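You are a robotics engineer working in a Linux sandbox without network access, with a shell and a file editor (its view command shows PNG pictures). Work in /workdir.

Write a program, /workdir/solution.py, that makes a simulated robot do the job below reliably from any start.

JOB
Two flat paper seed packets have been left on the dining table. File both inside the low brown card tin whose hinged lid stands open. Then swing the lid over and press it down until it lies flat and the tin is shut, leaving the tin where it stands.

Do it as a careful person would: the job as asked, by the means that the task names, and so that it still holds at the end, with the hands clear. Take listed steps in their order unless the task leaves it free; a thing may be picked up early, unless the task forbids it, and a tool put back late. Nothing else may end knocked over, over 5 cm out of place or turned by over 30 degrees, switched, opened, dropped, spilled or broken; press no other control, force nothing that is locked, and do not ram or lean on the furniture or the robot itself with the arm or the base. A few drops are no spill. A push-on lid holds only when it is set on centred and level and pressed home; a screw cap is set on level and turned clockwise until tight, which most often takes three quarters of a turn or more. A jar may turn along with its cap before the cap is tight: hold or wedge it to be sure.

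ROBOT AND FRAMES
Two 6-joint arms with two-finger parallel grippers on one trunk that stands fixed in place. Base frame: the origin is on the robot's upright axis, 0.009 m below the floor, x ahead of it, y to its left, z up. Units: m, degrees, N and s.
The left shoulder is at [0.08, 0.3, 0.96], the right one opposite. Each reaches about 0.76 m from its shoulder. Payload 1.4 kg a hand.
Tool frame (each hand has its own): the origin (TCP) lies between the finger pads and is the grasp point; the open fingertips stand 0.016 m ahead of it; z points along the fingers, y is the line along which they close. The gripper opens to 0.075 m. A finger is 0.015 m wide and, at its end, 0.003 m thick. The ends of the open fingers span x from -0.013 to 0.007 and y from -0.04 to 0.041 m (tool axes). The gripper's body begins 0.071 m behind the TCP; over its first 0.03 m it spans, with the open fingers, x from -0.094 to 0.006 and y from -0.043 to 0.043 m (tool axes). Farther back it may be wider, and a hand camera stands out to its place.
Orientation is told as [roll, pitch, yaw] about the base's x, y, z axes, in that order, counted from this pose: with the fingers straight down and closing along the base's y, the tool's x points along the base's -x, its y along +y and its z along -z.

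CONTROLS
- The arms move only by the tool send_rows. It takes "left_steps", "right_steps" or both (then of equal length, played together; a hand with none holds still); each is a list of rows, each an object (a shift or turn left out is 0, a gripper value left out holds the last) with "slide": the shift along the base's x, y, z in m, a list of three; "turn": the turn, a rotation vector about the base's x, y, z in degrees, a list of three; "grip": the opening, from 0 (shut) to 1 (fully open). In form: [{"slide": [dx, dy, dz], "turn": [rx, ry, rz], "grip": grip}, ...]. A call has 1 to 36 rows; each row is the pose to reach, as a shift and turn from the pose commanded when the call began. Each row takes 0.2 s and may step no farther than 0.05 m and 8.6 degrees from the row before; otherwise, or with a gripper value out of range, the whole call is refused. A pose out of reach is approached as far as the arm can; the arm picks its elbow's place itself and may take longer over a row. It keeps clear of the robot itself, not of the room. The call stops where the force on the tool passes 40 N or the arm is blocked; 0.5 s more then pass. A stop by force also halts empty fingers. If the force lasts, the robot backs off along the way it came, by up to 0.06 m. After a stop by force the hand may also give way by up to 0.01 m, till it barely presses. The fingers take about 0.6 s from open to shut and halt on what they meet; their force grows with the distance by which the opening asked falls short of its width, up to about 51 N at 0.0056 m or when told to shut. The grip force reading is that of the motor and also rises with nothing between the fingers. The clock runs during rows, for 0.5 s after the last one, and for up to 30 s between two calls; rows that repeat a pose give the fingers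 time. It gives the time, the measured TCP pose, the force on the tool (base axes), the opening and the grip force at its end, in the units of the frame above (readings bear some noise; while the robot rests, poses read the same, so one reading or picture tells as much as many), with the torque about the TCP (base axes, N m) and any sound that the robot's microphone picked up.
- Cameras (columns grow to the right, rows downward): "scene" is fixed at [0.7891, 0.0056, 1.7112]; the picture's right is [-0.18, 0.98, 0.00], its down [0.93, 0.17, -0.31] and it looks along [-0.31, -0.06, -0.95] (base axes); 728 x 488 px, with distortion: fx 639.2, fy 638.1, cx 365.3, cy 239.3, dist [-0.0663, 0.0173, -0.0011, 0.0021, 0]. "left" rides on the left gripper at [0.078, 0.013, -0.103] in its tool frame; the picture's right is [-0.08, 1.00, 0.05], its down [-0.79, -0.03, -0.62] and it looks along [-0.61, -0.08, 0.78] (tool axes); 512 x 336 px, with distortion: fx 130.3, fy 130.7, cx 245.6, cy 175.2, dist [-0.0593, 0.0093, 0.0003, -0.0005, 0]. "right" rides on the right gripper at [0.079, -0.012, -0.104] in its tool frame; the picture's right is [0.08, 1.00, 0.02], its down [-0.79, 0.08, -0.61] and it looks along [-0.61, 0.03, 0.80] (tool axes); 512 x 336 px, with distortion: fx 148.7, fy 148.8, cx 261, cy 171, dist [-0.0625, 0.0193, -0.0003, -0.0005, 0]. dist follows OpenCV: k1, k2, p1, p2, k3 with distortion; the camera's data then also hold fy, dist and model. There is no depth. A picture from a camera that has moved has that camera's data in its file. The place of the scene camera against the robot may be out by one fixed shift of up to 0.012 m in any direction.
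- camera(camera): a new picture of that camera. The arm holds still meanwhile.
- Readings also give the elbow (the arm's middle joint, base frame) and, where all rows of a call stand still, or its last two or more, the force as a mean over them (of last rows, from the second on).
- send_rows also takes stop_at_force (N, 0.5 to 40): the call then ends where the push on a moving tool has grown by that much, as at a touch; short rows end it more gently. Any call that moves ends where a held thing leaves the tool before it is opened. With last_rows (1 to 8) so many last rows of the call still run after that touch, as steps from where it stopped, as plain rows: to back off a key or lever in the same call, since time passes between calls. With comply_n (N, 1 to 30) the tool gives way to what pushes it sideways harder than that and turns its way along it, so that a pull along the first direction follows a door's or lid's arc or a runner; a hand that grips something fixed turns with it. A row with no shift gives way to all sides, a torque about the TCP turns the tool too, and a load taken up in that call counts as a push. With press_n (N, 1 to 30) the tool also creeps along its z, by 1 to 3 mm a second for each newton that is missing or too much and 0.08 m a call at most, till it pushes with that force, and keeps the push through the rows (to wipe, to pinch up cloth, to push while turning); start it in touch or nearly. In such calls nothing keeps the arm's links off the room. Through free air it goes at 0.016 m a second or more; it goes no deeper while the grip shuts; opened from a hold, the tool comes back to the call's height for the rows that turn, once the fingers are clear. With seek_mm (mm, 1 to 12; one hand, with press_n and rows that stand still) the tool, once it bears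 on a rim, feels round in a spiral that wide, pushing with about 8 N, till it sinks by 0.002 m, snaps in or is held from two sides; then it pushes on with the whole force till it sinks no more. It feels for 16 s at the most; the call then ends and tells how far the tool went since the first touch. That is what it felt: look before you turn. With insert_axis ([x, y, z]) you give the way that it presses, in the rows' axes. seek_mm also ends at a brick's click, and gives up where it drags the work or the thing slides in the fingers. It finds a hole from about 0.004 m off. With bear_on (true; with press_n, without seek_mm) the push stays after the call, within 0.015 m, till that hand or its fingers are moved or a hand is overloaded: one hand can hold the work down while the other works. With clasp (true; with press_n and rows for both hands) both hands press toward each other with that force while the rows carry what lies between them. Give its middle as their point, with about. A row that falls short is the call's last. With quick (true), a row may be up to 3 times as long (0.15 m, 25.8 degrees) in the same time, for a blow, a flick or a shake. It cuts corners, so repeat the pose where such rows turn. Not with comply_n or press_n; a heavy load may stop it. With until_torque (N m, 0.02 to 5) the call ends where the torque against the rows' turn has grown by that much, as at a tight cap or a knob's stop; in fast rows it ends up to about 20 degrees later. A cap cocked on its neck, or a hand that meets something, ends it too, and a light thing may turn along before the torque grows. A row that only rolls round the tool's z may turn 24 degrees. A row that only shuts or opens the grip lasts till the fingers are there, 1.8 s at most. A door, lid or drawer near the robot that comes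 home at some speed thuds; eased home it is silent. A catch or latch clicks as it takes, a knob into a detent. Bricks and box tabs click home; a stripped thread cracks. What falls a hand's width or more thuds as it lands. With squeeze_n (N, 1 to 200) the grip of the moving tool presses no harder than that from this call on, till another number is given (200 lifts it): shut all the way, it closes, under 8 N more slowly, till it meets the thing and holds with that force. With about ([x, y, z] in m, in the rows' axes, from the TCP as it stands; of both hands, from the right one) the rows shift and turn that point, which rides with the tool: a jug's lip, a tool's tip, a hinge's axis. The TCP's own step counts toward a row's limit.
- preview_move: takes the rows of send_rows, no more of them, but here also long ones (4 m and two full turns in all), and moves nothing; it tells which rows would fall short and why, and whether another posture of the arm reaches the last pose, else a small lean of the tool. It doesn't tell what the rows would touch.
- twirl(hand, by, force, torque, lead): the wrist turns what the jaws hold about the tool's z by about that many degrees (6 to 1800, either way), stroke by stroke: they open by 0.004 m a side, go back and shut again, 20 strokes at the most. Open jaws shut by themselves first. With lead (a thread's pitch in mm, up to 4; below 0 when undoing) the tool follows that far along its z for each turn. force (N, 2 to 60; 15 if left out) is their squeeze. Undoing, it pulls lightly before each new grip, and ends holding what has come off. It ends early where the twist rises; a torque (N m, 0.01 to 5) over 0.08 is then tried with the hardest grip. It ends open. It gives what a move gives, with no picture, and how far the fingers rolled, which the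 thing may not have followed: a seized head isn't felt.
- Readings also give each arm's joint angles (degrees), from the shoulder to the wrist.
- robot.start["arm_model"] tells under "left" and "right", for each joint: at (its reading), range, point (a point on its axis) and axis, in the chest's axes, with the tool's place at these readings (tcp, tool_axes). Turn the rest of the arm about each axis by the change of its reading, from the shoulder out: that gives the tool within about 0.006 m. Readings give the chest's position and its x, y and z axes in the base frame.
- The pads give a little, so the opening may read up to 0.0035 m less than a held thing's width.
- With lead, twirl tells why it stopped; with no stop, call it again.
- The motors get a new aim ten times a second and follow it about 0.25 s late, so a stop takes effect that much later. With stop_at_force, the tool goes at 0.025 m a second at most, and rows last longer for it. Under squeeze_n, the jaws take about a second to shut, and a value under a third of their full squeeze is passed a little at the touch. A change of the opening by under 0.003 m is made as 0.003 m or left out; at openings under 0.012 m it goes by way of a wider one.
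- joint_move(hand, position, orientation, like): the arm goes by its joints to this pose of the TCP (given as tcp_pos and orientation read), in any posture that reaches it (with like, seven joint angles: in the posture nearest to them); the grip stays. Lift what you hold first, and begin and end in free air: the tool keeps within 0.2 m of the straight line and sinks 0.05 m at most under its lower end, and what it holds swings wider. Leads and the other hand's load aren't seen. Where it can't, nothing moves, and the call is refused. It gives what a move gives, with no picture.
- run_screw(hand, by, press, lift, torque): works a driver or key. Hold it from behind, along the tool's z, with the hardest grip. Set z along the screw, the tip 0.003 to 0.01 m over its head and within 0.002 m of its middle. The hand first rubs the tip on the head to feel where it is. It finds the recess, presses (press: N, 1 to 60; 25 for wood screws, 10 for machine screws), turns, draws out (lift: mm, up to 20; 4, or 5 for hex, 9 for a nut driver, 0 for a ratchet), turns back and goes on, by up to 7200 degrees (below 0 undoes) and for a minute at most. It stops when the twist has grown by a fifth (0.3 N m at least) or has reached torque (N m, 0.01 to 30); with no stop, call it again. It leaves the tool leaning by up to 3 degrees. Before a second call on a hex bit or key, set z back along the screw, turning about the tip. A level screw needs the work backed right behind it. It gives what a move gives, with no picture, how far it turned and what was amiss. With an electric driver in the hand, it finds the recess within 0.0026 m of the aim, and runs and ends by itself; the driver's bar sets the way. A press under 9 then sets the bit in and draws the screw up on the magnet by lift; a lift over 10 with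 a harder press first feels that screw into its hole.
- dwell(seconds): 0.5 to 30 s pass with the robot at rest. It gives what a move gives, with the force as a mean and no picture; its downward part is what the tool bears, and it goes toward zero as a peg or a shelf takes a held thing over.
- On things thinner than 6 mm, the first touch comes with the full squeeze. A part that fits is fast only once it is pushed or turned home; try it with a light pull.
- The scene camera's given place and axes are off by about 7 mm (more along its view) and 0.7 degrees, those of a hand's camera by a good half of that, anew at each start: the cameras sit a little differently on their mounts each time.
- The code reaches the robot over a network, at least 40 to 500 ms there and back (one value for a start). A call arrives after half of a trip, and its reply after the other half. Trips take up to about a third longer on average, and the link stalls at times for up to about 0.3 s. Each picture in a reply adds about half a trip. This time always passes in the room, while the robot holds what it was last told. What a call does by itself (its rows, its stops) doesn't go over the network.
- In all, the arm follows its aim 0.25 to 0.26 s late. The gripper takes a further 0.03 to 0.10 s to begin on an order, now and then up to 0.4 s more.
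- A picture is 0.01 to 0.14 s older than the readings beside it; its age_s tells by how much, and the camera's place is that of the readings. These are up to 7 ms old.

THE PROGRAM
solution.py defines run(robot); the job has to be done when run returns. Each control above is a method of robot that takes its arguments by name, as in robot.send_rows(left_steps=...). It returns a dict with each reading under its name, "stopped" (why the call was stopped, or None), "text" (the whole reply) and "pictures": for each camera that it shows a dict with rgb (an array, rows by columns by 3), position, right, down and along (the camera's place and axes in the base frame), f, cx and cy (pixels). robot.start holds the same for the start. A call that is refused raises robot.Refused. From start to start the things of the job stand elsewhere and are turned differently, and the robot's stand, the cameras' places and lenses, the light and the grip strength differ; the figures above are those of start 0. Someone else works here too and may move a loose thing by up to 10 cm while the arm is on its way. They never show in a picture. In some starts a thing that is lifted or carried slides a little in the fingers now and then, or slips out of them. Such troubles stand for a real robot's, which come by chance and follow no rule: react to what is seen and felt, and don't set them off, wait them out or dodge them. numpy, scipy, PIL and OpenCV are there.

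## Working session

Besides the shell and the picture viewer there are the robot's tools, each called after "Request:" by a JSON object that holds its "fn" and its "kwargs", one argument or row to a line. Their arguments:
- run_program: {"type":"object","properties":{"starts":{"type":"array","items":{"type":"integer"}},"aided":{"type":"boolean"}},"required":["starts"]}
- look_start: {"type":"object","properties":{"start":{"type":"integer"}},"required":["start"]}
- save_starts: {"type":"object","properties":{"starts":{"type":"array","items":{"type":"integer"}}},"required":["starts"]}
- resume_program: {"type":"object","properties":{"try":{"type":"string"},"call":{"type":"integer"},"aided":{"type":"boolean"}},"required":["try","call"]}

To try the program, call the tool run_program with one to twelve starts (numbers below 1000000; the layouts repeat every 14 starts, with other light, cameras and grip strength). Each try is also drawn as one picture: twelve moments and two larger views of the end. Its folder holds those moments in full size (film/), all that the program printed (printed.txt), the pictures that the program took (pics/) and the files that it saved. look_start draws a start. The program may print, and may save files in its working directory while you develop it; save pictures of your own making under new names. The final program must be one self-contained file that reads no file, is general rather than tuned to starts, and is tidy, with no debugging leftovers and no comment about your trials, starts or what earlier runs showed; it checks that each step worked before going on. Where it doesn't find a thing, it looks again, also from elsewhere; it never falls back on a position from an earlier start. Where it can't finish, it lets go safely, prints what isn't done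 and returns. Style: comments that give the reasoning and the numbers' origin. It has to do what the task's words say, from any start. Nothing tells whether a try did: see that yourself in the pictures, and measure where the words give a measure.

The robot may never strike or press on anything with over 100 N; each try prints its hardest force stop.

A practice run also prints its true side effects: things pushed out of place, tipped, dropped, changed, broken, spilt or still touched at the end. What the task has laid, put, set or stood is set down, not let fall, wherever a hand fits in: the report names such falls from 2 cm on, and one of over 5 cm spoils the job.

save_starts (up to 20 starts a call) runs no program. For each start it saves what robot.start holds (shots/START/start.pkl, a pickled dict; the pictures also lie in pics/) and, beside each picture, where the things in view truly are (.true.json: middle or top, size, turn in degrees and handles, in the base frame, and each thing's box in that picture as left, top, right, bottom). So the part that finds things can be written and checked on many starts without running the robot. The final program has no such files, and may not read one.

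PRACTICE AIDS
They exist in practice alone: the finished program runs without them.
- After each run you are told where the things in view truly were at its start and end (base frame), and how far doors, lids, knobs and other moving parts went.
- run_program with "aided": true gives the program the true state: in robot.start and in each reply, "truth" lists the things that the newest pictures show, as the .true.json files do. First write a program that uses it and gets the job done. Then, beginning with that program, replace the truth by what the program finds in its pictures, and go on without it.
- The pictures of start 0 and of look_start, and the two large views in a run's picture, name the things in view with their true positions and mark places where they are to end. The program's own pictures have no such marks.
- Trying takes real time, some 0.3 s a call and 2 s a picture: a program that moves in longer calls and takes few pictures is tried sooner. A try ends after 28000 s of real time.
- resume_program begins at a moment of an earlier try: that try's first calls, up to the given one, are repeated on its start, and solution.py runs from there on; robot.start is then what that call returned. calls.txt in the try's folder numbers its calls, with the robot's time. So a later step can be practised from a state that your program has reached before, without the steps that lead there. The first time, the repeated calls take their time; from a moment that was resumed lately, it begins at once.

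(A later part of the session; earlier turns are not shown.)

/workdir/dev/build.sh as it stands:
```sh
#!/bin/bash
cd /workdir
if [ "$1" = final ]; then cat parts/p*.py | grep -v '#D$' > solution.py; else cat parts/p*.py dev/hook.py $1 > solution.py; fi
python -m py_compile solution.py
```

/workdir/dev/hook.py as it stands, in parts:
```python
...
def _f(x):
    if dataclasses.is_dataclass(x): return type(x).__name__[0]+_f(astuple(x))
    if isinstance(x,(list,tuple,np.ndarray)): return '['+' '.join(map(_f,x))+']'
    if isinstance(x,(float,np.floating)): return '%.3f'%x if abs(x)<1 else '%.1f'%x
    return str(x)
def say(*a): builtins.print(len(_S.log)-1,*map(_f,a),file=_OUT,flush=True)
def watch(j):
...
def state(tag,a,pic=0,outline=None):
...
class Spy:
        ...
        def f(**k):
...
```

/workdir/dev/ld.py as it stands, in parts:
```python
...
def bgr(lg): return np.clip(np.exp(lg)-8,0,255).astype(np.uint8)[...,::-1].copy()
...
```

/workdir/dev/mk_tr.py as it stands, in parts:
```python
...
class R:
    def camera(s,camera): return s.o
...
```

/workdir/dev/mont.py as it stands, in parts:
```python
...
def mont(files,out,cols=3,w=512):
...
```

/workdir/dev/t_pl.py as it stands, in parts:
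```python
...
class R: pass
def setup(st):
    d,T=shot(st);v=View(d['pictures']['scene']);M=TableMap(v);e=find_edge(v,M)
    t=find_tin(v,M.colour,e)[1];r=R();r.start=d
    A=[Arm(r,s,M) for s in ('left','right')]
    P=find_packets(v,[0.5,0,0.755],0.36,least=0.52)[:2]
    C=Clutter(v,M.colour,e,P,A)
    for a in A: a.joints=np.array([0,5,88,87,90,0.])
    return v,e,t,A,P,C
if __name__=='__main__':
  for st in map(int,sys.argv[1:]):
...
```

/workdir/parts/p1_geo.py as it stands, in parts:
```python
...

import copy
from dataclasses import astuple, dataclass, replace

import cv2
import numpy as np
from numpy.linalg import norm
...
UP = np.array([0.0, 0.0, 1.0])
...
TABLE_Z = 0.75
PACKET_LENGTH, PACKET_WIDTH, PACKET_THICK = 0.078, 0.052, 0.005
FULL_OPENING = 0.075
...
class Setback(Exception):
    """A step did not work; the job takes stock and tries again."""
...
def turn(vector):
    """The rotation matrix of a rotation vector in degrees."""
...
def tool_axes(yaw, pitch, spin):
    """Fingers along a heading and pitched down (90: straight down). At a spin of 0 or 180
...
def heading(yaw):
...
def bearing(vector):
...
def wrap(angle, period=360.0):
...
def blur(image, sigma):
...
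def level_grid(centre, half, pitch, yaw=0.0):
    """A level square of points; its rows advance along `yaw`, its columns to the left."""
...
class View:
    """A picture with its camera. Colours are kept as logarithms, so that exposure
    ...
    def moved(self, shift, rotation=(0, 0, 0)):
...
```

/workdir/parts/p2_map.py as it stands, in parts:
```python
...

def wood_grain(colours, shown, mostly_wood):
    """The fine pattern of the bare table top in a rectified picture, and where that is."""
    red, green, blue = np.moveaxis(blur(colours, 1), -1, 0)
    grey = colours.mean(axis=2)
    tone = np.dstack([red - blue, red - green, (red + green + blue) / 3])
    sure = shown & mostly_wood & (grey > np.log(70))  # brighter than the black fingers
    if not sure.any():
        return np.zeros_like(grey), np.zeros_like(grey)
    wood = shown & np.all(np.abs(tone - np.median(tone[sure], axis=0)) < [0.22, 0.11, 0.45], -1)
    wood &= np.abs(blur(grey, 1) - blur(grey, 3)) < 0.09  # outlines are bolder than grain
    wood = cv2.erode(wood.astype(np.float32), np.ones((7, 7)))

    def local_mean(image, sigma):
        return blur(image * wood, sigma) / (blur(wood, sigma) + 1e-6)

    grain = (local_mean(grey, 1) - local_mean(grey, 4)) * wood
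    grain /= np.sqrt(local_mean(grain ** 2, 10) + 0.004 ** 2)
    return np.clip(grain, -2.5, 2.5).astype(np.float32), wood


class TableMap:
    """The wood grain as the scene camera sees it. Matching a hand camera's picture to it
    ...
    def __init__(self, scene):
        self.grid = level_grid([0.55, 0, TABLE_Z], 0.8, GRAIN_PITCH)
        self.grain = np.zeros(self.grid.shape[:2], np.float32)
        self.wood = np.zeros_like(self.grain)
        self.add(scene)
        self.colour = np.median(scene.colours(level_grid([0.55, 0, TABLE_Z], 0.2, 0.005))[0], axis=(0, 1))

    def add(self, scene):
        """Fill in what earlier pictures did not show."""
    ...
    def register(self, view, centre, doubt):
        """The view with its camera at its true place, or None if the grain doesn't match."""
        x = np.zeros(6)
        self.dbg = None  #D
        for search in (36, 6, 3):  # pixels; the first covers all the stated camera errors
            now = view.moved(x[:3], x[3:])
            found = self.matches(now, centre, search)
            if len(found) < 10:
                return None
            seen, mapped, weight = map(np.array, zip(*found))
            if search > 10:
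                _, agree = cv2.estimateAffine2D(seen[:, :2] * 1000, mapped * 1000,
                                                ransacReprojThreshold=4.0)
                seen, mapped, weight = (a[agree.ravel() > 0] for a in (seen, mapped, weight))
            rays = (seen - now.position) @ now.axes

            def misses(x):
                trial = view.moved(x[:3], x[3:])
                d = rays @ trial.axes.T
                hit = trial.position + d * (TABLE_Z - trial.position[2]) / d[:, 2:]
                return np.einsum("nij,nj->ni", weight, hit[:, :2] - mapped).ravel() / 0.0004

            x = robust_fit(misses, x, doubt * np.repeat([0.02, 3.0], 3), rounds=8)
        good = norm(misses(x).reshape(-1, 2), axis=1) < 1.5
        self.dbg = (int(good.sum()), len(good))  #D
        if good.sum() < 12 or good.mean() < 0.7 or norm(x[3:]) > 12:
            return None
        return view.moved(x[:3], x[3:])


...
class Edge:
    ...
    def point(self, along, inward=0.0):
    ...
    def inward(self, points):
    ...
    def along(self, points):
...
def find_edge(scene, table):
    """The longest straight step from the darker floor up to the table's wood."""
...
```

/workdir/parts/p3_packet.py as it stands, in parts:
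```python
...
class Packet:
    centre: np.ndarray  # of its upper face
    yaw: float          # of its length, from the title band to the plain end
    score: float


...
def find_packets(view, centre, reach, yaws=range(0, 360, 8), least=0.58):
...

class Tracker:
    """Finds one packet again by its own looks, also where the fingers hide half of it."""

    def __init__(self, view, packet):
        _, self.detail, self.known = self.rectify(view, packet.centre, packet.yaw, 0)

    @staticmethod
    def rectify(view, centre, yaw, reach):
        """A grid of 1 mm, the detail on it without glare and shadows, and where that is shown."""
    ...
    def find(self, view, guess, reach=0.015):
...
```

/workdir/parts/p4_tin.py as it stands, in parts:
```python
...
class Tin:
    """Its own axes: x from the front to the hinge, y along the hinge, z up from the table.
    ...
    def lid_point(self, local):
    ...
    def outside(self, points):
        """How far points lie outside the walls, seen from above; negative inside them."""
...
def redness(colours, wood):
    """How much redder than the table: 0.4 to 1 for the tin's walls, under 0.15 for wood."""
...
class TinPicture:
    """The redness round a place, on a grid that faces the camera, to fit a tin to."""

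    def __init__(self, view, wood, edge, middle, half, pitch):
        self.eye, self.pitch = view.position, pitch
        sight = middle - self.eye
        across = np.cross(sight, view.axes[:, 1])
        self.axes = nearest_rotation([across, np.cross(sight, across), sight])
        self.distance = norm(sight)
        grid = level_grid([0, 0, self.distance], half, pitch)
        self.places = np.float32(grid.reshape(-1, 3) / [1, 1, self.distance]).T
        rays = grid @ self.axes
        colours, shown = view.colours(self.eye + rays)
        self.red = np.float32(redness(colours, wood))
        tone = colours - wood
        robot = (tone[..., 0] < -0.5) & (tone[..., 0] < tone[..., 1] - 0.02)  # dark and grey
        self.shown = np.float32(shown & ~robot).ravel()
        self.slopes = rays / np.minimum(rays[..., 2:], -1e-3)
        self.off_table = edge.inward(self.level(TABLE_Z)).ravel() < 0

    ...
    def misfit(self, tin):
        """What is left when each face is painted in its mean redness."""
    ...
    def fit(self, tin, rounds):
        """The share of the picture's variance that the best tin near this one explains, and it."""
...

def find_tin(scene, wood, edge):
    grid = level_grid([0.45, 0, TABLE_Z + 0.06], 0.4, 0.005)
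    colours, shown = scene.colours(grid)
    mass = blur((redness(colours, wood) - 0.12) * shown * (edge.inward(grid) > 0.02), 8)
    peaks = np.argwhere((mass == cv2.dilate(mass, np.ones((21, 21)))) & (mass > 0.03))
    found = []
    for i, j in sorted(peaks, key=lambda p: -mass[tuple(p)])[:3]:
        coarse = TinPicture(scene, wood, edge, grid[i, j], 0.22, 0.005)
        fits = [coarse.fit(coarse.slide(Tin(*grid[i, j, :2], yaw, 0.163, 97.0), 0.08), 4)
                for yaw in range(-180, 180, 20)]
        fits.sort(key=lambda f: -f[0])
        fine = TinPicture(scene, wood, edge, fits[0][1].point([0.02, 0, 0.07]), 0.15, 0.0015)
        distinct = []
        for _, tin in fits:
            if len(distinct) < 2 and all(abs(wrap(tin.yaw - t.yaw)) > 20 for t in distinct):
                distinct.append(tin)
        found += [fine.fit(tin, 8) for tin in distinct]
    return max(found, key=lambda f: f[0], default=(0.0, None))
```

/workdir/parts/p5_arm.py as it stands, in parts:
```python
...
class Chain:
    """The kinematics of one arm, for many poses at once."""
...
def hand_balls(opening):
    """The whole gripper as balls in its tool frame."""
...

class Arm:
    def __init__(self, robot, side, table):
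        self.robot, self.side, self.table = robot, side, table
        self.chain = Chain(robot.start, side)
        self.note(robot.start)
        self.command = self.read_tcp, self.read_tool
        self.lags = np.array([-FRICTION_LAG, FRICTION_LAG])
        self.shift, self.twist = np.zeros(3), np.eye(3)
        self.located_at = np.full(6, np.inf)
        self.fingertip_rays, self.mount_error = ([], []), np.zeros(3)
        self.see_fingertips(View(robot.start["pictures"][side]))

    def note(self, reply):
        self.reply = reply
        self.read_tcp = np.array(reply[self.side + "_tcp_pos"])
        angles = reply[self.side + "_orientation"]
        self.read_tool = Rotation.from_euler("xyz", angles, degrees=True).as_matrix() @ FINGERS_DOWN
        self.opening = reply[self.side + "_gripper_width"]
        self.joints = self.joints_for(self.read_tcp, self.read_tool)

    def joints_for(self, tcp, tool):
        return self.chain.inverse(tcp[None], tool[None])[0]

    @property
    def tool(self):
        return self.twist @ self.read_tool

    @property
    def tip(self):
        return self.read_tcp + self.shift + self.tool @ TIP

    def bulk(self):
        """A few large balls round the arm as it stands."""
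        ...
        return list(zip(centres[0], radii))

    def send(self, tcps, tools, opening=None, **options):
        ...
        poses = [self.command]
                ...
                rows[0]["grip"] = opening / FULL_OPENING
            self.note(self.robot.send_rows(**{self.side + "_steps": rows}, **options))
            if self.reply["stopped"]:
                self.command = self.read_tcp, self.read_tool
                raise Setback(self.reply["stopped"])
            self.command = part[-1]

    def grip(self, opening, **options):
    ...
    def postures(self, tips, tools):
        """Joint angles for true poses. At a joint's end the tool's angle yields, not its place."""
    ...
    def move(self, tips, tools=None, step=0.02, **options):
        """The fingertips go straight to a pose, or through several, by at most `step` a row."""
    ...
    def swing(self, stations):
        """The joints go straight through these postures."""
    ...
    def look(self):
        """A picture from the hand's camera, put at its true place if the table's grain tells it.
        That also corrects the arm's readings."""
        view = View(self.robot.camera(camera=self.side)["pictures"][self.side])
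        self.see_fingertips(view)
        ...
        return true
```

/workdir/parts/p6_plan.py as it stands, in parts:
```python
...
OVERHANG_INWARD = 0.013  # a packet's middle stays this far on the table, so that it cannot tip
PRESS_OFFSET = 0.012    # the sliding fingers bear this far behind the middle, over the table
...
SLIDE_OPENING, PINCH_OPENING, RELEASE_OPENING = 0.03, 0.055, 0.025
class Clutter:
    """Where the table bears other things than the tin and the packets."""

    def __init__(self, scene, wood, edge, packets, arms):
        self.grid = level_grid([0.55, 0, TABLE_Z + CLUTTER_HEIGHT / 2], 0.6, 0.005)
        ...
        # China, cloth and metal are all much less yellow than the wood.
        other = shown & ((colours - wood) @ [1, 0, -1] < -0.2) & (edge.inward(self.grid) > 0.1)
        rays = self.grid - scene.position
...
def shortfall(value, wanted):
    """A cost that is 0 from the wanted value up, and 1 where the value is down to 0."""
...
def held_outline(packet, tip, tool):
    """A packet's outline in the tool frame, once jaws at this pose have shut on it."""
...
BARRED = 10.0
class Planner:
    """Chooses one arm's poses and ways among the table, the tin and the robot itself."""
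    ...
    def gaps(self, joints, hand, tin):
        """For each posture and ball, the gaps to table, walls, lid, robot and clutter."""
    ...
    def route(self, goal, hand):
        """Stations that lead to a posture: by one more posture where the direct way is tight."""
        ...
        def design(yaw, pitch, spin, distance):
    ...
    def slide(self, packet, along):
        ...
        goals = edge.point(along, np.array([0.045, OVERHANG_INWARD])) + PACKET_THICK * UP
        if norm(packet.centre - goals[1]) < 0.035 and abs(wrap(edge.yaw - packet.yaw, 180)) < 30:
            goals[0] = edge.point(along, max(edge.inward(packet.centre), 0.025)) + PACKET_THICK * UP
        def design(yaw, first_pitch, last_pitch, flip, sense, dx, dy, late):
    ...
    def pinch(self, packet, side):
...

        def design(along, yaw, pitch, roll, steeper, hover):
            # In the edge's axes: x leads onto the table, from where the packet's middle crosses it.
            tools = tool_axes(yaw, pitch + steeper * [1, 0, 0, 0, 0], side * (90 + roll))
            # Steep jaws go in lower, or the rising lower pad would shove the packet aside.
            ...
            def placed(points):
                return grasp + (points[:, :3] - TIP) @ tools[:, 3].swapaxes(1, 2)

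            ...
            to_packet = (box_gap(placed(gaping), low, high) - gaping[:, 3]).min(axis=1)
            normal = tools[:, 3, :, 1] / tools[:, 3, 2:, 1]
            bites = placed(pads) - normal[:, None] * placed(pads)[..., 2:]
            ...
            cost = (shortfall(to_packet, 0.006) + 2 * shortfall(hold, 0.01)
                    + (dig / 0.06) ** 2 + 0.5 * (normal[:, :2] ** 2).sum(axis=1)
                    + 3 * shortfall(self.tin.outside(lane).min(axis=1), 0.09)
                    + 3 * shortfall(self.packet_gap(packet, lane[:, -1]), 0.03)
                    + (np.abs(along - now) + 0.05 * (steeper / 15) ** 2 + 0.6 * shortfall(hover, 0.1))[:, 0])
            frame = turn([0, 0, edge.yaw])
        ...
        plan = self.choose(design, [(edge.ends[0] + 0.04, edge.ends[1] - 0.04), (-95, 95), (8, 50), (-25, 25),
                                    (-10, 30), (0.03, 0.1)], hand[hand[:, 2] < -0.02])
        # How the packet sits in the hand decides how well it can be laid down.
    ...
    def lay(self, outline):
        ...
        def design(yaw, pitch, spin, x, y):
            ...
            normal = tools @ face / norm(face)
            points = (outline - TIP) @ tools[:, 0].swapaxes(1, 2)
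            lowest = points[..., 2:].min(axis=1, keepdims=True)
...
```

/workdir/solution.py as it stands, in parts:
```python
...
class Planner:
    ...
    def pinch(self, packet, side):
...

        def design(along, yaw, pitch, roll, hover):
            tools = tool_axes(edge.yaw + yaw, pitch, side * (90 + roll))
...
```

```bash
cd /workdir && python - <<'E'
p='parts/p6_plan.py';s=open(p).read()
s=s.replace("def design(along, yaw, pitch, roll, steeper, hover):","def design(along, yaw, pitch, roll, hover):")
s=s.replace("tool_axes(yaw, pitch + steeper * [1, 0, 0, 0, 0], side * (90 + roll))","tool_axes(yaw, pitch, side * (90 + roll))")
s=s.replace("@ tools[:, 3].swapaxes(1, 2)","@ tools[:, 0].swapaxes(1, 2)").replace("tools[:, 3, :, 1] / tools[:, 3, 2:, 1]","tools[:, 0, :, 1] / tools[:, 0, 2:, 1]")
s=s.replace("(np.abs(along - now) + 0.05 * (steeper / 15) ** 2 + 0.6 * shortfall(hover, 0.1))","(((along - now) / 0.3) ** 2 + 0.5 * shortfall(hover, 0.1))")
s=s.replace("(dig / 0.06) ** 2 + 0.5 * (normal[:, :2] ** 2)","(dig / 0.06) ** 2 + (normal[:, :2] ** 2)")
s=s.replace("(-10, 30), (0.03, 0.1)]","(0.03, 0.1)]")
s=s.replace('''        if norm(packet.centre - goals[1]) < 0.035''','''        if norm(packet.centre - goals[1]) < 0.035''')
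open(p,'w').write(s)

p='parts/p2_map.py';s=open(p).read()
s=s.replace('''        self.colour = np.median(scene.colours(level_grid([0.55, 0, TABLE_Z], 0.2, 0.005))[0], axis=(0, 1))
''','')
s=s.replace('''def wood_grain(''','''def wood_colour(view):
    """Most of the table in front of the robot is bare."""
    return np.median(view.colours(level_grid([0.55, 0, TABLE_Z], 0.2, 0.005))[0], axis=(0, 1))


def wood_grain(''')
s=s.replace('''                seen, mapped, weight = (a[agree.ravel() > 0]''','''                if agree.sum() < 6:
                    return None
                seen, mapped, weight = (a[agree.ravel() > 0]''')
open(p,'w').write(s)

p='parts/p4_tin.py';s=open(p).read()
s=s.replace("def __init__(self, view, wood, edge, middle, half, pitch):\n        self.eye, self.pitch = view.position, pitch","def __init__(self, view, edge, middle, half, pitch):\n        self.eye, self.pitch, wood = view.position, pitch, wood_colour(view)")
a=s.index('def find_tin')
s=s[:a]+'''def find_tin(view, edge, known=None):
    """The tin, or None. One that was seen before is first sought in place, its lid at any angle."""
    def best_of(tins):
        fits = [TinPicture(view, edge, t.point([0.02, 0, 0.07]), 0.15, 0.0015).fit(t, 8) for t in tins]
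        score, tin = max(fits, key=lambda f: f[0], default=(0, None))
        say("  tin %.2f" % score, tin)  #D
        return tin if score > 0.55 else None  # the tin scores about 0.9, other things 0.1

    def guesses():
        grid = level_grid([0.45, 0, TABLE_Z + 0.06], 0.4, 0.005)
        colours, shown = view.colours(grid)
        mass = blur((redness(colours, wood_colour(view)) - 0.12) * shown * (edge.inward(grid) > 0.02), 8)
        peaks = np.argwhere((mass == cv2.dilate(mass, np.ones((21, 21)))) & (mass > 0.03))
        for i, j in sorted(peaks, key=lambda p: -mass[tuple(p)])[:3]:
            coarse = TinPicture(view, edge, grid[i, j], 0.22, 0.005)
            fits = [coarse.fit(coarse.slide(Tin(*grid[i, j, :2], yaw, 0.163, 97.0), 0.08), 4)
                    for yaw in range(-180, 180, 20)]
            tins = [tin for _, tin in sorted(fits, key=lambda f: -f[0])]
            yield from tins[:1] + [t for t in tins if abs(wrap(t.yaw - tins[0].yaw)) > 20][:1]

    if known:
        picture = TinPicture(view, edge, known.point([0.02, 0, 0.07]), 0.15, 0.0015)
        tin = best_of([min((replace(known, lid=lid) for lid in np.arange(0.0, 121, 3)),
                           key=lambda t: norm(picture.misfit(t)))])
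        if tin and norm(tin.hinge - known.hinge) < 0.015:
            return tin
    return best_of(guesses())


def tin_has_moved(scene, earlier, tin):
    """An arm in the picture can only hide red; red that is new means that the tin has moved."""
    grid = level_grid(tin.hinge, 0.25, 0.004)
    now, before = (redness(view.colours(grid)[0], wood_colour(earlier)) for view in (scene, earlier))
    new = cv2.morphologyEx(np.uint8((now > 0.45) & (before < 0.2)), cv2.MORPH_OPEN, np.ones((3, 3)))
    say("  new red", new.sum()) if new.any() else 0  #D
    return new.sum() > 60  # a strip of 1 cm along its short side
'''
open(p,'w').write(s)

p='parts/p3_packet.py';s=open(p).read()
s=s.replace('''class Tracker:''','''def find_strays(scene, earlier, tin):
    """Packets whose print does not give them away, as they lie face down or bent after a
    slip: paper outside the tin where one of the earlier pictures showed none."""
    grid = level_grid([0.5, 0, TABLE_Z + PACKET_THICK], 0.45, 0.002)

    def coolness(view):
        return blur((view.colours(grid)[0] - wood_colour(view)) @ [-1, 0, 1], 1.5)

    at_rim = grid + (scene.position - grid) * (tin.height - PACKET_THICK) / (scene.position[2] - TABLE_Z)
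    # Paper is 0.13 to 0.4 cooler than the wood under it.
    new = coolness(scene) - np.min([coolness(view) for view in earlier], axis=0) > 0.08
    new = cv2.morphologyEx(np.uint8(new), cv2.MORPH_CLOSE, np.ones((5, 5)))
    new = cv2.morphologyEx(new & scene.colours(grid)[1] & (tin.outside(at_rim) > 0),
                           cv2.MORPH_OPEN, np.ones((6, 6)))
    strays = []
    for contour in cv2.findContours(new, cv2.RETR_EXTERNAL, cv2.CHAIN_APPROX_SIMPLE)[0]:
        (x, y), (a, b), yaw = cv2.minAreaRect(np.float32(grid[contour[..., 1], contour[..., 0], :2]))
        if 0.2 < a * b / (PACKET_LENGTH * PACKET_WIDTH) < 1.6:
            strays.append(Packet(np.array([x, y, TABLE_Z + PACKET_THICK]), yaw + 90 * (b > a), 0))
    return strays


class Tracker:''')
open(p,'w').write(s)

p='parts/p5_arm.py';s=open(p).read()
s=s.replace('''class Arm:
    def __init__(self, robot, side, table):
        self.robot, self.side, self.table = robot, side, table
        self.chain = Chain(robot.start, side)
        self.note(robot.start)
''','''class Link:
    """The calls to the robot, with an ear for the click of the lid's catch."""

    def __init__(self, robot):
        self.robot, self.clicked = robot, False

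    def call(self, name, **arguments):
        try:
            reply = getattr(self.robot, name)(**arguments)
        except self.robot.Refused as refusal:
            raise Setback(f"a call was refused: {refusal}") from refusal
        self.clicked |= "click" in str(reply.get("heard"))
        return reply

    def view(self, camera):
        return View(self.call("camera", camera=camera)["pictures"][camera])


class Arm:
    def __init__(self, link, start, side, table):
        self.link, self.side, self.table = link, side, table
        self.chain = Chain(start, side)
        self.note(start)
''')
s=s.replace('View(robot.start["pictures"][side])','View(start["pictures"][side])')
s=s.replace('''            self.note(self.robot.send_rows(**{self.side + "_steps": rows}, **options))
            if self.reply["stopped"]:
                self.command = self.read_tcp, self.read_tool
                raise Setback(self.reply["stopped"])
''','''            reply = self.link.call("send_rows", **{self.side + "_steps": rows}, **options)
            self.note(reply)
            if reply["stopped"]:
                self.command = self.read_tcp, self.read_tool
                raise Setback(reply["stopped"])
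''')
s=s.replace("        self.reply = reply\n","        self.reply = reply  #D\n")
s=s.replace('View(self.robot.camera(camera=self.side)["pictures"][self.side])','self.link.view(self.side)')
s=s.replace('''    def bulk(self):''','''    @property
    def holds_packet(self):
        """Jaws shut on a packet read about 2 mm, less on just a corner; empty ones read 0."""
        return 0.00025 < self.opening < PACKET_THICK + 0.002

    def bulk(self):''')
open(p,'w').write(s)

p='parts/p6_plan.py';s=open(p).read()
s=s.replace("def __init__(self, scene, wood, edge, packets, arms):","def __init__(self, scene, edge, packets, arms):").replace("((colours - wood) @ [1, 0, -1] < -0.2)","((colours - wood_colour(scene)) @ [1, 0, -1] < -0.2)")
open(p,'w').write(s)
E
cat > parts/p7_job.py <<'E'


# ---------------------------------------------------------------- the job

PACKETS = 2
ROUNDS = 20  # five do the job; the rest are for setbacks
PARKED = np.array([0.0, 5.0, 88.0, 84.0, 90.0, 0.0])  # drawn up and back, out of the picture


class DeadEnd(Exception):
    """Trying again will not help."""


class Job:
    def __init__(self, robot):
        self.link = Link(robot)
        self.table = TableMap(View(robot.start["pictures"]["scene"]))
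        self.arms = [Arm(self.link, robot.start, side, self.table) for side in ("left", "right")]
        self.edge = self.tin = self.clutter = None
        self.scenes = []        # the scene camera's picture at each survey
        self.packets = []       # those outside the tin
        self.filed = 0
        self.unconfirmed = False  # a packet has left the hand at the tin, but was not yet seen in it
        self.load = None        # the plan by which the packet in hand was taken, and its outline
        self.presses = 0

    def planner(self, arm):
        other, = (a for a in self.arms if a is not arm)
        return Planner(arm, other, self.edge, self.tin, self.clutter, self.packets)

    def plan(self, step, *details, arms=None):
        """The better arm's plan for a step."""
        return min((step(self.planner(arm), *details) for arm in arms or self.arms), key=lambda p: p.cost)

    def approach(self, plan):
        """Go to a plan's first pose and return the hand camera's view from there."""
        arm = plan.arm
        say("plan", arm.side, "cost %.2f" % plan.cost, plan.values)  #D
        if plan.cost >= BARRED:
            raise Setback("neither arm has clear poses for the next step")
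        hand = hand_balls(arm.opening)
        if self.load:
            hand = np.vstack([hand, np.insert(self.load[1], 3, 0.01, axis=1)])
        arm.swing(self.planner(arm).route(arm.postures(plan.tips[:1], plan.tools[:1])[0], hand))
        return arm.look()

    def park(self, arm):
        if np.abs(arm.joints - PARKED).max() > 3:
            # Before the first survey the hands start high, and this way only lifts them.
            arm.swing(self.planner(arm).route(PARKED, hand_balls(arm.opening)) if self.clutter else [PARKED])
        if arm.opening < FULL_OPENING - 0.002:
            arm.grip(FULL_OPENING)

    # ------------------------------------------------------------ taking stock

    def seek(self, name, finder):
        """What the finder makes of the scene camera's picture, else of either hand's."""
        found = finder(self.scenes[-1])
        for arm in self.arms:
            found = found or finder(arm.look())
        if not found:
            raise Setback(f"the {name} is not to be seen")
        return found

    def loose_packets(self, view, found):
        """Those that lie on the table and outside the tin, each with its tracker."""
        return [replace(p, tracker=Tracker(view, p)) for p in found
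                if self.edge.inward(p.centre) > 0 and self.tin.outside(p.centre) > 0]

    def search_by_hand(self):
        """Look down on all sides of the tin, whose lid may hide a packet from the scene camera."""
        for yaw in (0.0, 180.0, 60.0, -60.0, 120.0, -120.0):
            spot = self.tin.point(0.19 * heading(yaw) + PACKET_THICK * UP)
            plan = self.plan(Planner.sight, spot)
            if plan.cost < BARRED:
                view = self.approach(plan)
                self.park(plan.arm)
                if packets := self.loose_packets(view, find_packets(view, spot, 0.2)):
                    return packets
        return []

    def survey(self):
        """Take stock with the arms out of the way."""
        for arm in self.arms:
            self.park(arm)
        scene = self.link.view("scene")
        self.scenes.append(scene)
        self.table.add(scene)
        self.edge = self.edge or self.seek("table's edge", lambda view: find_edge(view, self.table))
        self.tin = self.seek("tin", lambda view: find_tin(view, self.edge, self.tin))
        self.packets = self.loose_packets(scene, find_packets(scene, [0.5, 0, TABLE_Z + PACKET_THICK], 0.45))
        for stray in self.loose_packets(scene, find_strays(scene, self.scenes, self.tin)):
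            if (self.filed + len(self.packets) < PACKETS
                    and all(norm(stray.centre - p.centre) > 0.04 for p in self.packets)):
                self.packets.append(stray)
        self.clutter = Clutter(scene, self.edge, self.packets, self.arms)
        if self.unconfirmed and contents_changed(scene, self.scenes[-2], self.tin):
            self.filed, self.unconfirmed = self.filed + 1, False
        if not self.packets and self.filed < PACKETS:
            self.packets = self.search_by_hand()
            # One that was let go at the tin and lies nowhere round it is in it, behind a wall.
            self.filed, self.unconfirmed = self.filed + self.unconfirmed, False
        self.filed = max(0, min(self.filed, PACKETS - len(self.packets)))
        self.unconfirmed &= self.filed + len(self.packets) < PACKETS
        say("survey", self.edge if len(self.scenes) == 1 else "", "filed", self.filed, self.unconfirmed, self.packets)  #D

    # ------------------------------------------------------------ the packets

    def slide(self, plan, packet, along):
        """Slide a packet under two fingertips until one end juts over the table's edge."""
        arm, tips, tools, edge, tracker = plan.arm, plan.tips, plan.tools, self.edge, packet.tracker
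        spot = tips[1] - packet.centre
        packet = tracker.find(self.approach(plan), packet, 0.025)
        for height, opening in ((0.025, FULL_OPENING), (0.008, SLIDE_OPENING)):
            arm.move(packet.centre + spot + height * UP, tools[1], opening=opening)
            packet = tracker.find(arm.look(), packet, 0.008)
        # The pads grip paper far better than the table does, so some 2 N are enough.
        push, sink = -1.5 * UP, -0.0025 * UP
        goal = aim = edge.point(along, OVERHANG_INWARD) + PACKET_THICK * UP
        try:
            arm.move(packet.centre + spot + sink, tools[1], step=0.003, push=push)
            arm.move(tips[2:-1] + sink, tools[2:-1], step=0.008, push=push)
            packet = Packet(tips[-2] - PRESS_OFFSET * heading(edge.yaw),
                            packet.yaw + bearing(tools[-1][:, 1]) - bearing(tools[1][:, 1]))
            for tries_left in range(4, -1, -1):
                packet = tracker.find(arm.look(), packet, 0.025)
                state("drag", arm)  #D
                square = wrap(edge.yaw - packet.yaw, 180)
                if not tries_left or (abs(edge.inward(packet.centre) - OVERHANG_INWARD - 0.001) < 0.004
                                      and norm(packet.centre - goal) < 0.012 and abs(square) < 12):
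                    break
                spot = turn([0, 0, square]) @ (arm.tip - packet.centre) * [1, 1, 0]
                if norm(spot - (PRESS_OFFSET + 0.004) * heading(edge.yaw)) > 0.018:
                    raise Setback("the packet is slipping from under the fingers")
                spun = bearing(arm.tool[:, 1]) + square - bearing(tools[-1][:, 1])
                arm.move(aim + spot + sink, turn([0, 0, spun]) @ tools[-1], step=0.005, push=push)
                # Friction holds the soft wrist back by some mm, so each new try aims farther.
                aim = aim + 0.002 * (goal - packet.centre) / norm(goal - packet.centre)
                packet = Packet(goal, packet.yaw + square)
        finally:
            arm.move(arm.tip, push=push)  # a strained arm would flick the packet as it lifts
            arm.move(arm.tip + 0.05 * UP, step=0.008)
        arm.grip(FULL_OPENING)
        packet = tracker.find(arm.look(), packet, 0.015)
        if edge.inward(packet.centre) > OVERHANG_INWARD + 0.008 or norm(packet.centre - goal) > 0.025:
            raise Setback("the packet did not come to its place at the edge")
        return replace(packet, tracker=tracker)

    def pinch(self, plan, packet):
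        """Take the jutting end by its faces and lift the packet in over the table."""
        arm, tool, edge = plan.arm, plan.tools[0], self.edge
        if not all(arm.fingertip_rays):  # they show best against the table
            self.approach(self.plan(Planner.sight, edge.point(plan.values[0], 0.14), arms=[arm]))
        self.approach(plan)
        tips = plan.tips + (edge.along(packet.centre) - plan.values[0]) * heading(edge.yaw + 90)
        arm.move(tips[1], tool, opening=PINCH_OPENING)
        packet.tracker.find(arm.look(), packet, 0.015)
        try:
            arm.move(tips[2], tool, step=0.01)
            arm.move(tips[3], tool, step=0.008)
            arm.grip(0, squeeze_n=8)  # ample for a few grams, and kind to the seed
            state("gripped", arm, 1)  #D
            if not arm.holds_packet:
                raise Setback("the jaws missed the packet")
        except Setback:
            arm.grip(PINCH_OPENING, squeeze_n=200)
            arm.move(tips[[2, 1]], tool, step=0.008)
            raise
        self.load = plan, held_outline(packet, arm.tip, arm.tool)
        arm.move(tips[[4, 0]], tool, step=0.012)
        state("lifted", arm, 1, self.load[1])  #D

    def pick(self, packet):
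        """Choose the place at the edge that suits sliding, pinching and laying best."""
        options = []
        for pinch in sorted((self.planner(arm).pinch(packet, side) for arm in self.arms for side in (1, -1)),
                            key=lambda p: p.cost):
            if all(pinch.cost < cost for cost, _, _ in options):
                slide = self.plan(Planner.slide, packet, pinch.values[0])
                options.append((pinch.cost + slide.cost, slide, pinch))
        _, slide, pinch = min(options, key=lambda option: option[0])
        packet = self.slide(slide, packet, pinch.values[0])
        if slide.arm is not pinch.arm:
            self.park(slide.arm)
        self.pinch(pinch, packet)

    def check_tin(self):
        if tin_has_moved(self.link.view("scene"), self.scenes[-1], self.tin):
            raise Setback("the tin is no longer where it was")

    def lay(self):
        """Lay the packet in hand on the tin's floor."""
        pinch, outline = self.load
        plan = self.plan(Planner.lay, outline, arms=[pinch.arm])
        arm, tips, tool = plan.arm, plan.tips, plan.tools[0]
        self.approach(plan)
        self.check_tin()
        if not arm.holds_packet:
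            raise Setback("the packet has slipped out of the jaws")
        try:
            arm.move(tips[1], tool, step=0.01)
            arm.look()
            arm.move(tips[2], tool, step=0.005)
            state("down", arm, 1, outline)  #D
            arm.grip(RELEASE_OPENING, squeeze_n=200)
            self.load, self.unconfirmed = None, True
            arm.move(tips[3], tool, step=0.005)
        finally:
            arm.move(arm.tip + max(tips[4, 2] - arm.tip[2], 0) * UP, step=0.012)
        state("out", arm, 1)  #D
        arm.grip(0, squeeze_n=8)
        state("empty", arm)  #D
        if arm.holds_packet:
            self.load, self.unconfirmed = (pinch, outline), False
            raise Setback("the packet came out again on the lower finger")

    def unload(self):
        """After a setback: note where the packet slipped out, or set it down on the table."""
        if not self.load:
            return
        pinch, arm = self.load[0], self.load[0].arm
        arm.grip(0)
        if arm.holds_packet:
            self.approach(pinch)
            room = self.planner(arm).gaps(arm.joints[None], hand_balls(RELEASE_OPENING), self.tin)[:2].min()
            arm.move(arm.tip - max(room - 0.01, 0) * UP, step=0.008)
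        else:
            self.unconfirmed = self.tin.outside(arm.tip) < PACKET_LENGTH
        self.load = None
        arm.grip(RELEASE_OPENING, squeeze_n=200)
        arm.move(arm.tip - 0.03 * arm.tool[:, 2] + 0.01 * UP, step=0.008)

    # ------------------------------------------------------------ the lid

    def swing_lid(self):
        """Push the lid over with the shut fingers; from 20 degrees it sinks onto its catch."""
        plan = self.plan(Planner.swing_lid)
        arm, tips, tools = plan.arm, plan.tips, plan.tools
        arm.grip(0, squeeze_n=200)
        self.approach(plan)
        self.check_tin()
        spot = (tips[2] - self.tin.hinge) @ self.tin.lid_axes * [1, 1, 0] + 0.004 * UP
        arm.move(tips[1:3], tools[1:3], step=0.01)
        arm.move(replace(self.tin, lid=np.linspace(self.tin.lid, 20, 5)).lid_point(spot), tools[2:], step=0.008)
        self.tin.lid = 20.0
        arm.move(tips[-1] + 0.03 * UP, tools[-1])
        state("swung", arm, 1)  #D

    def press_lid(self):
        """Press the lid's free edge, harder step by step, until the catch clicks."""
        if self.presses == 3:
            raise DeadEnd("the lid's catch does not click")
        plan = self.plan(Planner.press_lid)
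        arm, (above, spot), tool = plan.arm, plan.tips, plan.tools[0]
        self.approach(plan)
        arm.move(spot + 0.04 * UP, tool, opening=0)
        arm.look()
        self.check_tin()
        self.presses += 1
        try:
            arm.move(spot, tool, step=0.005)
            for force in (4, 8, 12, 16, 21, 26, 32):  # a catch takes up to about 25 N
                arm.move(spot, tool, push=-force * UP)
                state(f"press {force}", arm)  #D
                if self.link.clicked:
                    break
            arm.move(spot, tool)
        finally:
            arm.move(above, tool)

    # ------------------------------------------------------------ the whole

    def advance(self):
        """Take stock and do the next thing; True once nothing is left."""
        self.unload()
        self.survey()
        if self.packets:
            if self.tin.lid < 45:
                raise DeadEnd("the lid is down while a packet lies outside")
            # The one nearer the edge goes first, or it could be in the other's way.
            self.pick(min(self.packets, key=lambda p: self.edge.inward(p.centre)))
            self.lay()
        elif self.filed < PACKETS:
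            raise DeadEnd("a packet is nowhere to be seen")
        elif self.tin.lid > 25:
            self.swing_lid()
        elif not self.link.clicked:
            self.press_lid()
        else:
            return True
        return False

    def give_up(self, why):
        for step in (self.unload, *(partial(self.park, arm) for arm in self.arms)):
            with suppress(Setback):
                step()
        print(f"Not done: {self.filed} of {PACKETS} packets are filed and the lid is not latched; {why}.")


def run(robot):
    job = Job(robot)
    watch(job)  #D
    for _ in range(ROUNDS):
        try:
            if job.advance():
                print("Both packets are filed and the lid has clicked shut.")
                return
        except DeadEnd as why:
            job.give_up(why)
            return
        except Setback as trouble:
            print(f"Trying again: {trouble}.")
            say("SETBACK", trouble)  #D
    job.give_up("there were too many setbacks")
E
python - <<'E'
p='/workdir/parts/p1_geo.py';s=open(p).read()
s=s.replace("import copy\nfrom dataclasses import astuple, dataclass, replace\n","import copy\nfrom contextlib import suppress\nfrom dataclasses import astuple, dataclass, replace\nfrom functools import partial\n")
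open(p,'w').write(s)
p='/workdir/parts/p3_packet.py';s=open(p).read()
s=s.replace("    score: float\n",'    score: float = 0.0\n    tracker: "Tracker" = None\n')
open(p,'w').write(s)
p='/workdir/parts/p4_tin.py';s=open(p).read()
s+='''

def contents_changed(scene, earlier, tin):
    """Whether something new shows through the tin's mouth."""
    grid = level_grid(tin.point([0, 0, tin.height]), 0.1, 0.002)
    now, before = (blur(view.colours(grid)[0] - wood_colour(view), 1) for view in (scene, earlier))
    changed = (np.abs(now - before).max(axis=2) > 0.2) & (tin.outside(grid) < -0.006)
    say("  changed", changed.sum())  #D
    return changed.sum() > 100  # a tenth of a packet
'''
open(p,'w').write(s)
p='/workdir/dev/hook.py';s=open(p).read()
s=s.replace("    if dataclasses.is_dataclass(x)","    if isinstance(x,Packet): return 'P'+_f([x.centre[0],x.centre[1],int(x.yaw),'%.2f'%x.score])\n    if dataclasses.is_dataclass(x)")
open(p,'w').write(s)
p='/workdir/dev/t_pl.py';s=open(p).read()
s=s[:s.index("if __name__")].replace("t=find_tin(v,M.colour,e)[1];r=R();r.start=d","t=find_tin(v,e)").replace("Arm(r,s,M)","Arm(None,d,s,M)").replace("Clutter(v,M.colour,e,P,A)","Clutter(v,e,P,A)")
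open(p,'w').write(s)
E
cat > dev/t_sv.py <<'E'
from ld import *
# replay the surveys of a run
for r in sys.argv[1:]:
    L=pickle.load(open(f'/workdir/runs/{r}/log.pkl','rb'));M=TableMap(View(L[0][2]['pictures']['scene']));S=[];e=t=None
    for i,(n,k,o) in enumerate(L):
        if n=='send_rows': last=o
        if n=='camera' and k['camera']=='scene' and min(last['left_tcp_pos'][2],last['right_tcp_pos'][2])>1:
            v=View(o['pictures']['scene']);S.append(v);M.add(v);e=e or find_edge(v,M);t0=time.time();t=find_tin(v,e,t)
            print(r,i,np.array(astuple(t)),round(time.time()-t0,1),[(p.centre[:2],round(p.yaw)) for p in find_strays(v,S,t)],len(S)>1 and (contents_changed(v,S[-2],t),tin_has_moved(v,S[-2],t)))
E
dev/build.sh && python dev/t_sv.py 014_start0 014_start4 014_start7 014_start9
```

```text
014_start0 3 [  0.639  -0.008 105.379   0.171  97.068] 1.4 [] False
014_start0 47 [  0.639  -0.008 105.443   0.17   97.551] 0.2 [(array([0.591, 0.068]), 14)] (np.True_, np.False_)
014_start0 56 [  0.639  -0.008 105.427   0.17   97.526] 0.2 [(array([0.591, 0.069]), 15)] (np.False_, np.False_)
014_start0 65 [  0.639  -0.008 105.423   0.17   97.534] 0.2 [(array([0.592, 0.069]), 15)] (np.False_, np.False_)
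014_start4 3 [ 0.628 -0.058 -1.581  0.158 91.729] 1.3 [] False
014_start4 45 [ 0.628 -0.058 -1.593  0.157 92.138] 0.1 [] (np.True_, np.False_)
014_start4 59 [ 0.628 -0.058 -1.581  0.157 92.079] 0.1 [(array([ 0.443, -0.172]), 180)] (np.False_, np.False_)
014_start4 68 [ 0.628 -0.058 -1.588  0.157 92.084] 0.1 [(array([ 0.443, -0.172]), 180)] (np.False_, np.False_)
014_start7 3 [ 0.437 -0.032 22.605  0.166 92.924] 1.2 [] False
014_start7 9 [ 0.437 -0.032 22.611  0.166 92.883] 0.1 [(array([ 0.332, -0.213]), 152)] (np.False_, np.False_)
014_start7 51 [ 0.438 -0.034 23.061  0.166 92.906] 0.1 [(array([ 0.224, -0.146]), 152)] (np.True_, np.False_)
014_start7 77 [ 0.438 -0.034 23.064  0.166 92.924] 0.1 [(array([ 0.223, -0.143]), 141)] (np.False_, np.False_)
014_start9 3 [  0.549  -0.106 115.497   0.162  98.238] 1.2 [] False
014_start9 18 [  0.549  -0.106 115.493   0.162  98.262] 0.1 [(array([ 0.376, -0.245]), 166)] (np.False_, np.False_)
014_start9 33 [  0.549  -0.106 115.482   0.162  98.29 ] 0.1 [(array([ 0.343, -0.262]), 180)] (np.False_, np.False_)
014_start9 76 [  0.549  -0.106 115.578   0.162  97.825] 0.1 [] (np.True_, np.False_)
```

```bash
cd /workdir && python - <<'E'
import sys;sys.path.insert(0,'dev')
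from ld import *
ims=[]
for r,idx,c in (('014_start0',(3,47),(0.62,0.02)),('014_start7',(9,51),(0.44,-0.03)),('014_start4',(3,45),(0.63,-0.06)),('014_start9',(33,76),(0.55,-0.1))):
    L=pickle.load(open(f'runs/{r}/log.pkl','rb'))
    for i in idx: ims.append(bgr(View(L[i][2]['pictures']['scene']).colours(level_grid([*c,0.78],0.13,0.001))[0])[::-1,::-1].copy())
mont(ims,'pics/z.png',4,260)
E
```

```text
(no output)
```

View /workdir/pics/z.png

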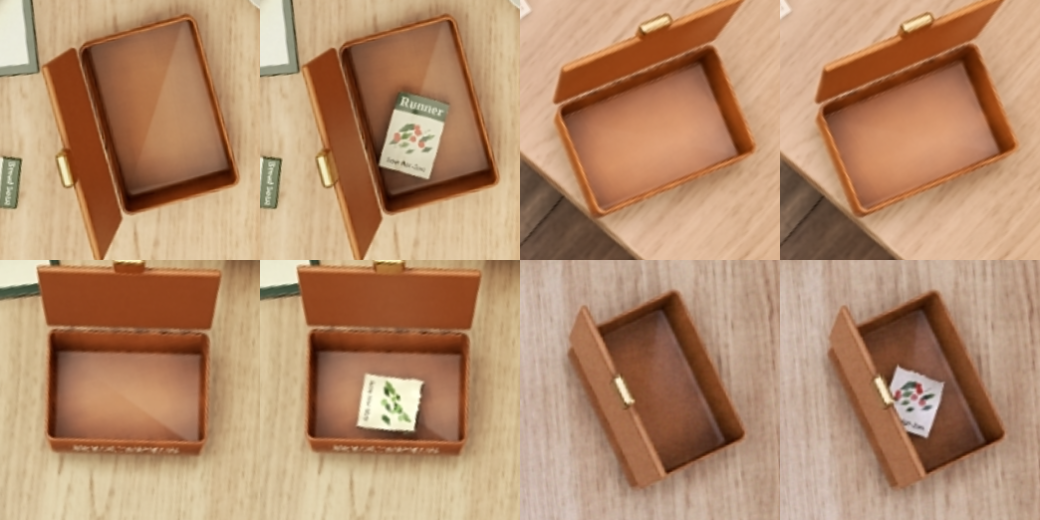

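```bash
cd /workdir && python - <<'E'
p='/workdir/parts/p3_packet.py';s=open(p).read()
s=s.replace('''    new = coolness(scene) - np.min([coolness(view) for view in earlier], axis=0) > 0.08
''','''    new = coolness(scene) > np.maximum(np.min([coolness(view) for view in earlier], axis=0) + 0.08, 0)
''')
open(p,'w').write(s)
p='/workdir/parts/p4_tin.py';s=open(p).read()
s=s.replace('''    say("  changed"''','''    changed = cv2.morphologyEx(np.uint8(changed), cv2.MORPH_OPEN, np.ones((4, 4)))  # not mere outlines
    say("  changed"''')
open(p,'w').write(s)
E
dev/build.sh && python dev/t_sv.py 014_start0 014_start7 | cut -c1-16,60-
```

```text
014_start0 3 [  [] False
014_start0 47 [  [] (np.True_, np.False_)
014_start0 56 [  [] (np.False_, np.False_)
014_start0 65 [  [] (np.False_, np.False_)
014_start7 3 [ 0lse
014_start7 9 [ 0ay([ 0.332, -0.213]), 152)] (np.False_, np.False_)
014_start7 51 [ ray([ 0.225, -0.149]), 151)] (np.False_, np.False_)
014_start7 77 [ ray([ 0.222, -0.146]), 139)] (np.False_, np.False_)
```

Request:
{"fn": "run_program", "kwargs": {
  "starts": [1,2,3,4,7,8,10,12],
  "aided": true
}}

```text
start 1: the program ran to its end; ended at 303 s after 111 calls; force stops 0; side effects: none; picture: runs/015_start1/film.png
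truly, at the start (base frame, m): packet of broad bean seed middle [0.504, 0.211, 0.745], turned -112.0 degrees; recipes tin middle [0.65, 0.044, 0.769], turned -180.0 degrees; packet of runner seed middle [0.478, -0.091, 0.745], turned 11.0 degrees; recipes tin lid middle [0.65, -0.027, 0.858], turned to 100.0 degrees (shut 0.0, open 105.0)
truly, at the end (base frame, m): packet of broad bean seed middle [0.612, 0.037, 0.751]; recipes tin middle [0.648, 0.025, 0.769], turned 179.0 degrees; packet of runner seed middle [0.632, 0.018, 0.749]; recipes tin lid middle [0.648, 0.029, 0.798], turned to -0.0 degrees (shut 0.0, open 105.0)
truly, parts that move: recipes tin lid turns from 0 (shut) to 105 (open) degrees: 100 at the start, 0 to 100.1 on the way, -0 at the end
Both packets are filed and the lid has clicked shut.

start 2: the program ran to its end; ended at 636 s after 213 calls; force stops 0; side effects: none; picture: runs/015_start2/film.png
truly, at the start (base frame, m): packet of broad bean seed middle [0.403, 0.231, 0.757], turned 83.0 degrees; recipes tin middle [0.539, -0.009, 0.78], turned -95.0 degrees; packet of runner seed middle [0.414, -0.127, 0.757], turned -62.0 degrees; recipes tin lid middle [0.596, -0.014, 0.868], turned to 88.5 degrees (shut 0.0, open 105.0)
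truly, at the end (base frame, m): packet of broad bean seed middle [0.532, 0.04, 0.761]; recipes tin middle [0.561, 0.019, 0.78], turned -81.0 degrees; packet of runner seed middle [0.553, -0.021, 0.763]; recipes tin lid middle [0.617, 0.029, 0.868], turned to 88.5 degrees (shut 0.0, open 105.0)
truly, parts that move: recipes tin lid turns from 0 (shut) to 105 (open) degrees: 88.5 at the start, 85.6 to 88.7 on the way, 88.5 at the end
Trying again: the packet is no longer where it was.
Trying again: the packet came out again on the lower finger.
Trying again: a pose is out of reach.
Trying again: a pose is out of reach.
Trying again: a pose is out of reach.
Trying again: the packet is no longer where it was.
Trying again: the packet is no longer where it was.
Trying again: the packet is no longer where it was.
Trying again: the packet is no longer where it was.
Trying again: the packet is no longer where it was.
Trying again: the packet is no longer where it was.
Not done: 1 of 2 packets are filed and the lid is not latched; a packet is nowhere to be seen.

start 3: the program ran to its end; ended at 267 s after 115 calls; force stops 0; side effects: none; picture: runs/015_start3/film.png
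truly, at the start (base frame, m): packet of broad bean seed middle [0.59, 0.146, 0.76], turned 79.0 degrees; recipes tin middle [0.557, -0.163, 0.782], turned -145.0 degrees; packet of runner seed middle [0.381, -0.157, 0.76], turned 153.0 degrees; recipes tin lid middle [0.598, -0.221, 0.865], turned to 103.9 degrees (shut 0.0, open 105.0)
truly, at the end (base frame, m): packet of broad bean seed middle [0.544, -0.159, 0.765]; recipes tin middle [0.557, -0.163, 0.782], turned -145.0 degrees; recipes tin lid middle [0.555, -0.16, 0.81], turned to -0.0 degrees (shut 0.0, open 105.0)
truly, parts that move: recipes tin lid turns from 0 (shut) to 105 (open) degrees: 103.9 at the start, -0 to 104 on the way, -0 at the end
Both packets are filed and the lid has clicked shut.

start 4: the program ran to its end; ended at 369 s after 132 calls; force stops 0; side effects: none; picture: runs/015_start4/film.png
truly, at the start (base frame, m): packet of broad bean seed middle [0.481, 0.156, 0.76], turned -105.0 degrees; recipes tin middle [0.624, -0.059, 0.783], turned -91.0 degrees; packet of runner seed middle [0.641, -0.273, 0.76], turned 86.0 degrees; recipes tin lid middle [0.685, -0.06, 0.87], turned to 92.5 degrees (shut 0.0, open 105.0); sugar lump middle [0.81, -0.187, 0.778], turned 19.0 degrees; sugar lump middle [0.817, -0.207, 0.778], turned 19.0 degrees; sugar bowl middle [0.822, -0.194, 0.79], turned 19.0 degrees
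truly, at the end (base frame, m): packet of broad bean seed middle [0.615, -0.058, 0.764]; recipes tin middle [0.624, -0.059, 0.783], turned -91.0 degrees; packet of runner seed middle [0.619, -0.06, 0.766]; recipes tin lid middle [0.62, -0.059, 0.811], turned to -0.0 degrees (shut 0.0, open 105.0)
truly, parts that move: recipes tin lid turns from 0 (shut) to 105 (open) degrees: 92.5 at the start, -0 to 92.6 on the way, -0 at the end
Both packets are filed and the lid has clicked shut.

start 7: the program ran to its end; ended at 758 s after 228 calls; force stops 0; side effects: recipe tin was pushed out of place; picture: runs/015_start7/film.png
truly, at the start (base frame, m): packet of broad bean seed middle [0.583, 0.145, 0.744], turned 33.0 degrees; recipes tin middle [0.45, -0.022, 0.768], turned -68.0 degrees; packet of runner seed middle [0.418, -0.215, 0.744], turned -119.0 degrees; recipes tin lid middle [0.51, 0.003, 0.861], turned to 92.2 degrees (shut 0.0, open 105.0)
truly, at the end (base frame, m): packet of broad bean seed middle [0.474, 0.033, 0.748]; recipes tin middle [0.478, 0.022, 0.768], turned -94.0 degrees; packet of runner seed middle [0.485, -0.002, 0.748]; recipes tin lid middle [0.543, 0.017, 0.861], turned to 92.3 degrees (shut 0.0, open 105.0); sugar lump middle [0.669, -0.333, 0.761], turned -65.0 degrees
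truly, parts that move: recipes tin lid turns from 0 (shut) to 105 (open) degrees: 92.2 at the start, 92.2 to 92.3 on the way, 92.3 at the end
Trying again: a pose is out of reach.
Trying again: a pose is out of reach.
Trying again: the tin is no longer where it was.
Trying again: the packet is no longer where it was.
Trying again: the packet is no longer where it was.
Trying again: the packet is no longer where it was.
Trying again: the packet is no longer where it was.
Trying again: the packet is no longer where it was.
Trying again: the packet is no longer where it was.
Trying again: the packet is no longer where it was.
Trying again: the packet is no longer where it was.
Trying again: the packet is no longer where it was.
Trying again: the packet is no longer where it was.
Trying again: the packet is no longer where it was.
Trying again: the packet is no longer where it was.
Trying again: the packet is no longer where it was.
Trying again: the packet is no longer where it was.
Trying again: the packet is no longer where it was.
Not done: 1 of 2 packets are filed and the lid is not latched; there were too many setbacks.

start 8: the simulator could not run this start; take another

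start 10: the program ran to its end; ended at 379 s after 160 calls; force stops 0; side effects: none; picture: runs/015_start10/film.png
truly, at the start (base frame, m): packet of broad bean seed middle [0.483, 0.1, 0.76], turned 116.0 degrees; recipes tin middle [0.52, -0.089, 0.782], turned -101.0 degrees; packet of runner seed middle [0.489, -0.327, 0.76], turned -11.0 degrees; recipes tin lid middle [0.575, -0.099, 0.866], turned to 89.1 degrees (shut 0.0, open 105.0)
truly, at the end (base frame, m): packet of broad bean seed middle [0.509, -0.096, 0.763]; recipes tin middle [0.52, -0.089, 0.782], turned -101.0 degrees; packet of runner seed middle [0.517, -0.098, 0.765]; recipes tin lid middle [0.516, -0.088, 0.809], turned to -0.0 degrees (shut 0.0, open 105.0)
truly, parts that move: recipes tin lid turns from 0 (shut) to 105 (open) degrees: 89.1 at the start, -0 to 89.1 on the way, -0 at the end
Trying again: the packet is no longer where it was.
Trying again: a pose is out of reach.
Both packets are filed and the lid has clicked shut.

start 12: the program ran to its end; ended at 293 s after 114 calls; force stops 0; side effects: none; picture: runs/015_start12/film.png
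truly, at the start (base frame, m): packet of broad bean seed middle [0.455, 0.085, 0.756], turned -98.0 degrees; recipes tin middle [0.588, -0.063, 0.778], turned -18.0 degrees; packet of runner seed middle [0.529, -0.255, 0.756], turned 140.0 degrees; recipes tin lid middle [0.611, 0.006, 0.862], turned to 103.9 degrees (shut 0.0, open 105.0)
truly, at the end (base frame, m): recipes tin middle [0.585, -0.06, 0.778], turned -21.0 degrees; recipes tin lid middle [0.583, -0.064, 0.806], turned to -0.0 degrees (shut 0.0, open 105.0)
truly, parts that move: recipes tin lid turns from 0 (shut) to 105 (open) degrees: 103.9 at the start, -0 to 104 on the way, -0 at the end
Both packets are filed and the lid has clicked shut.
```

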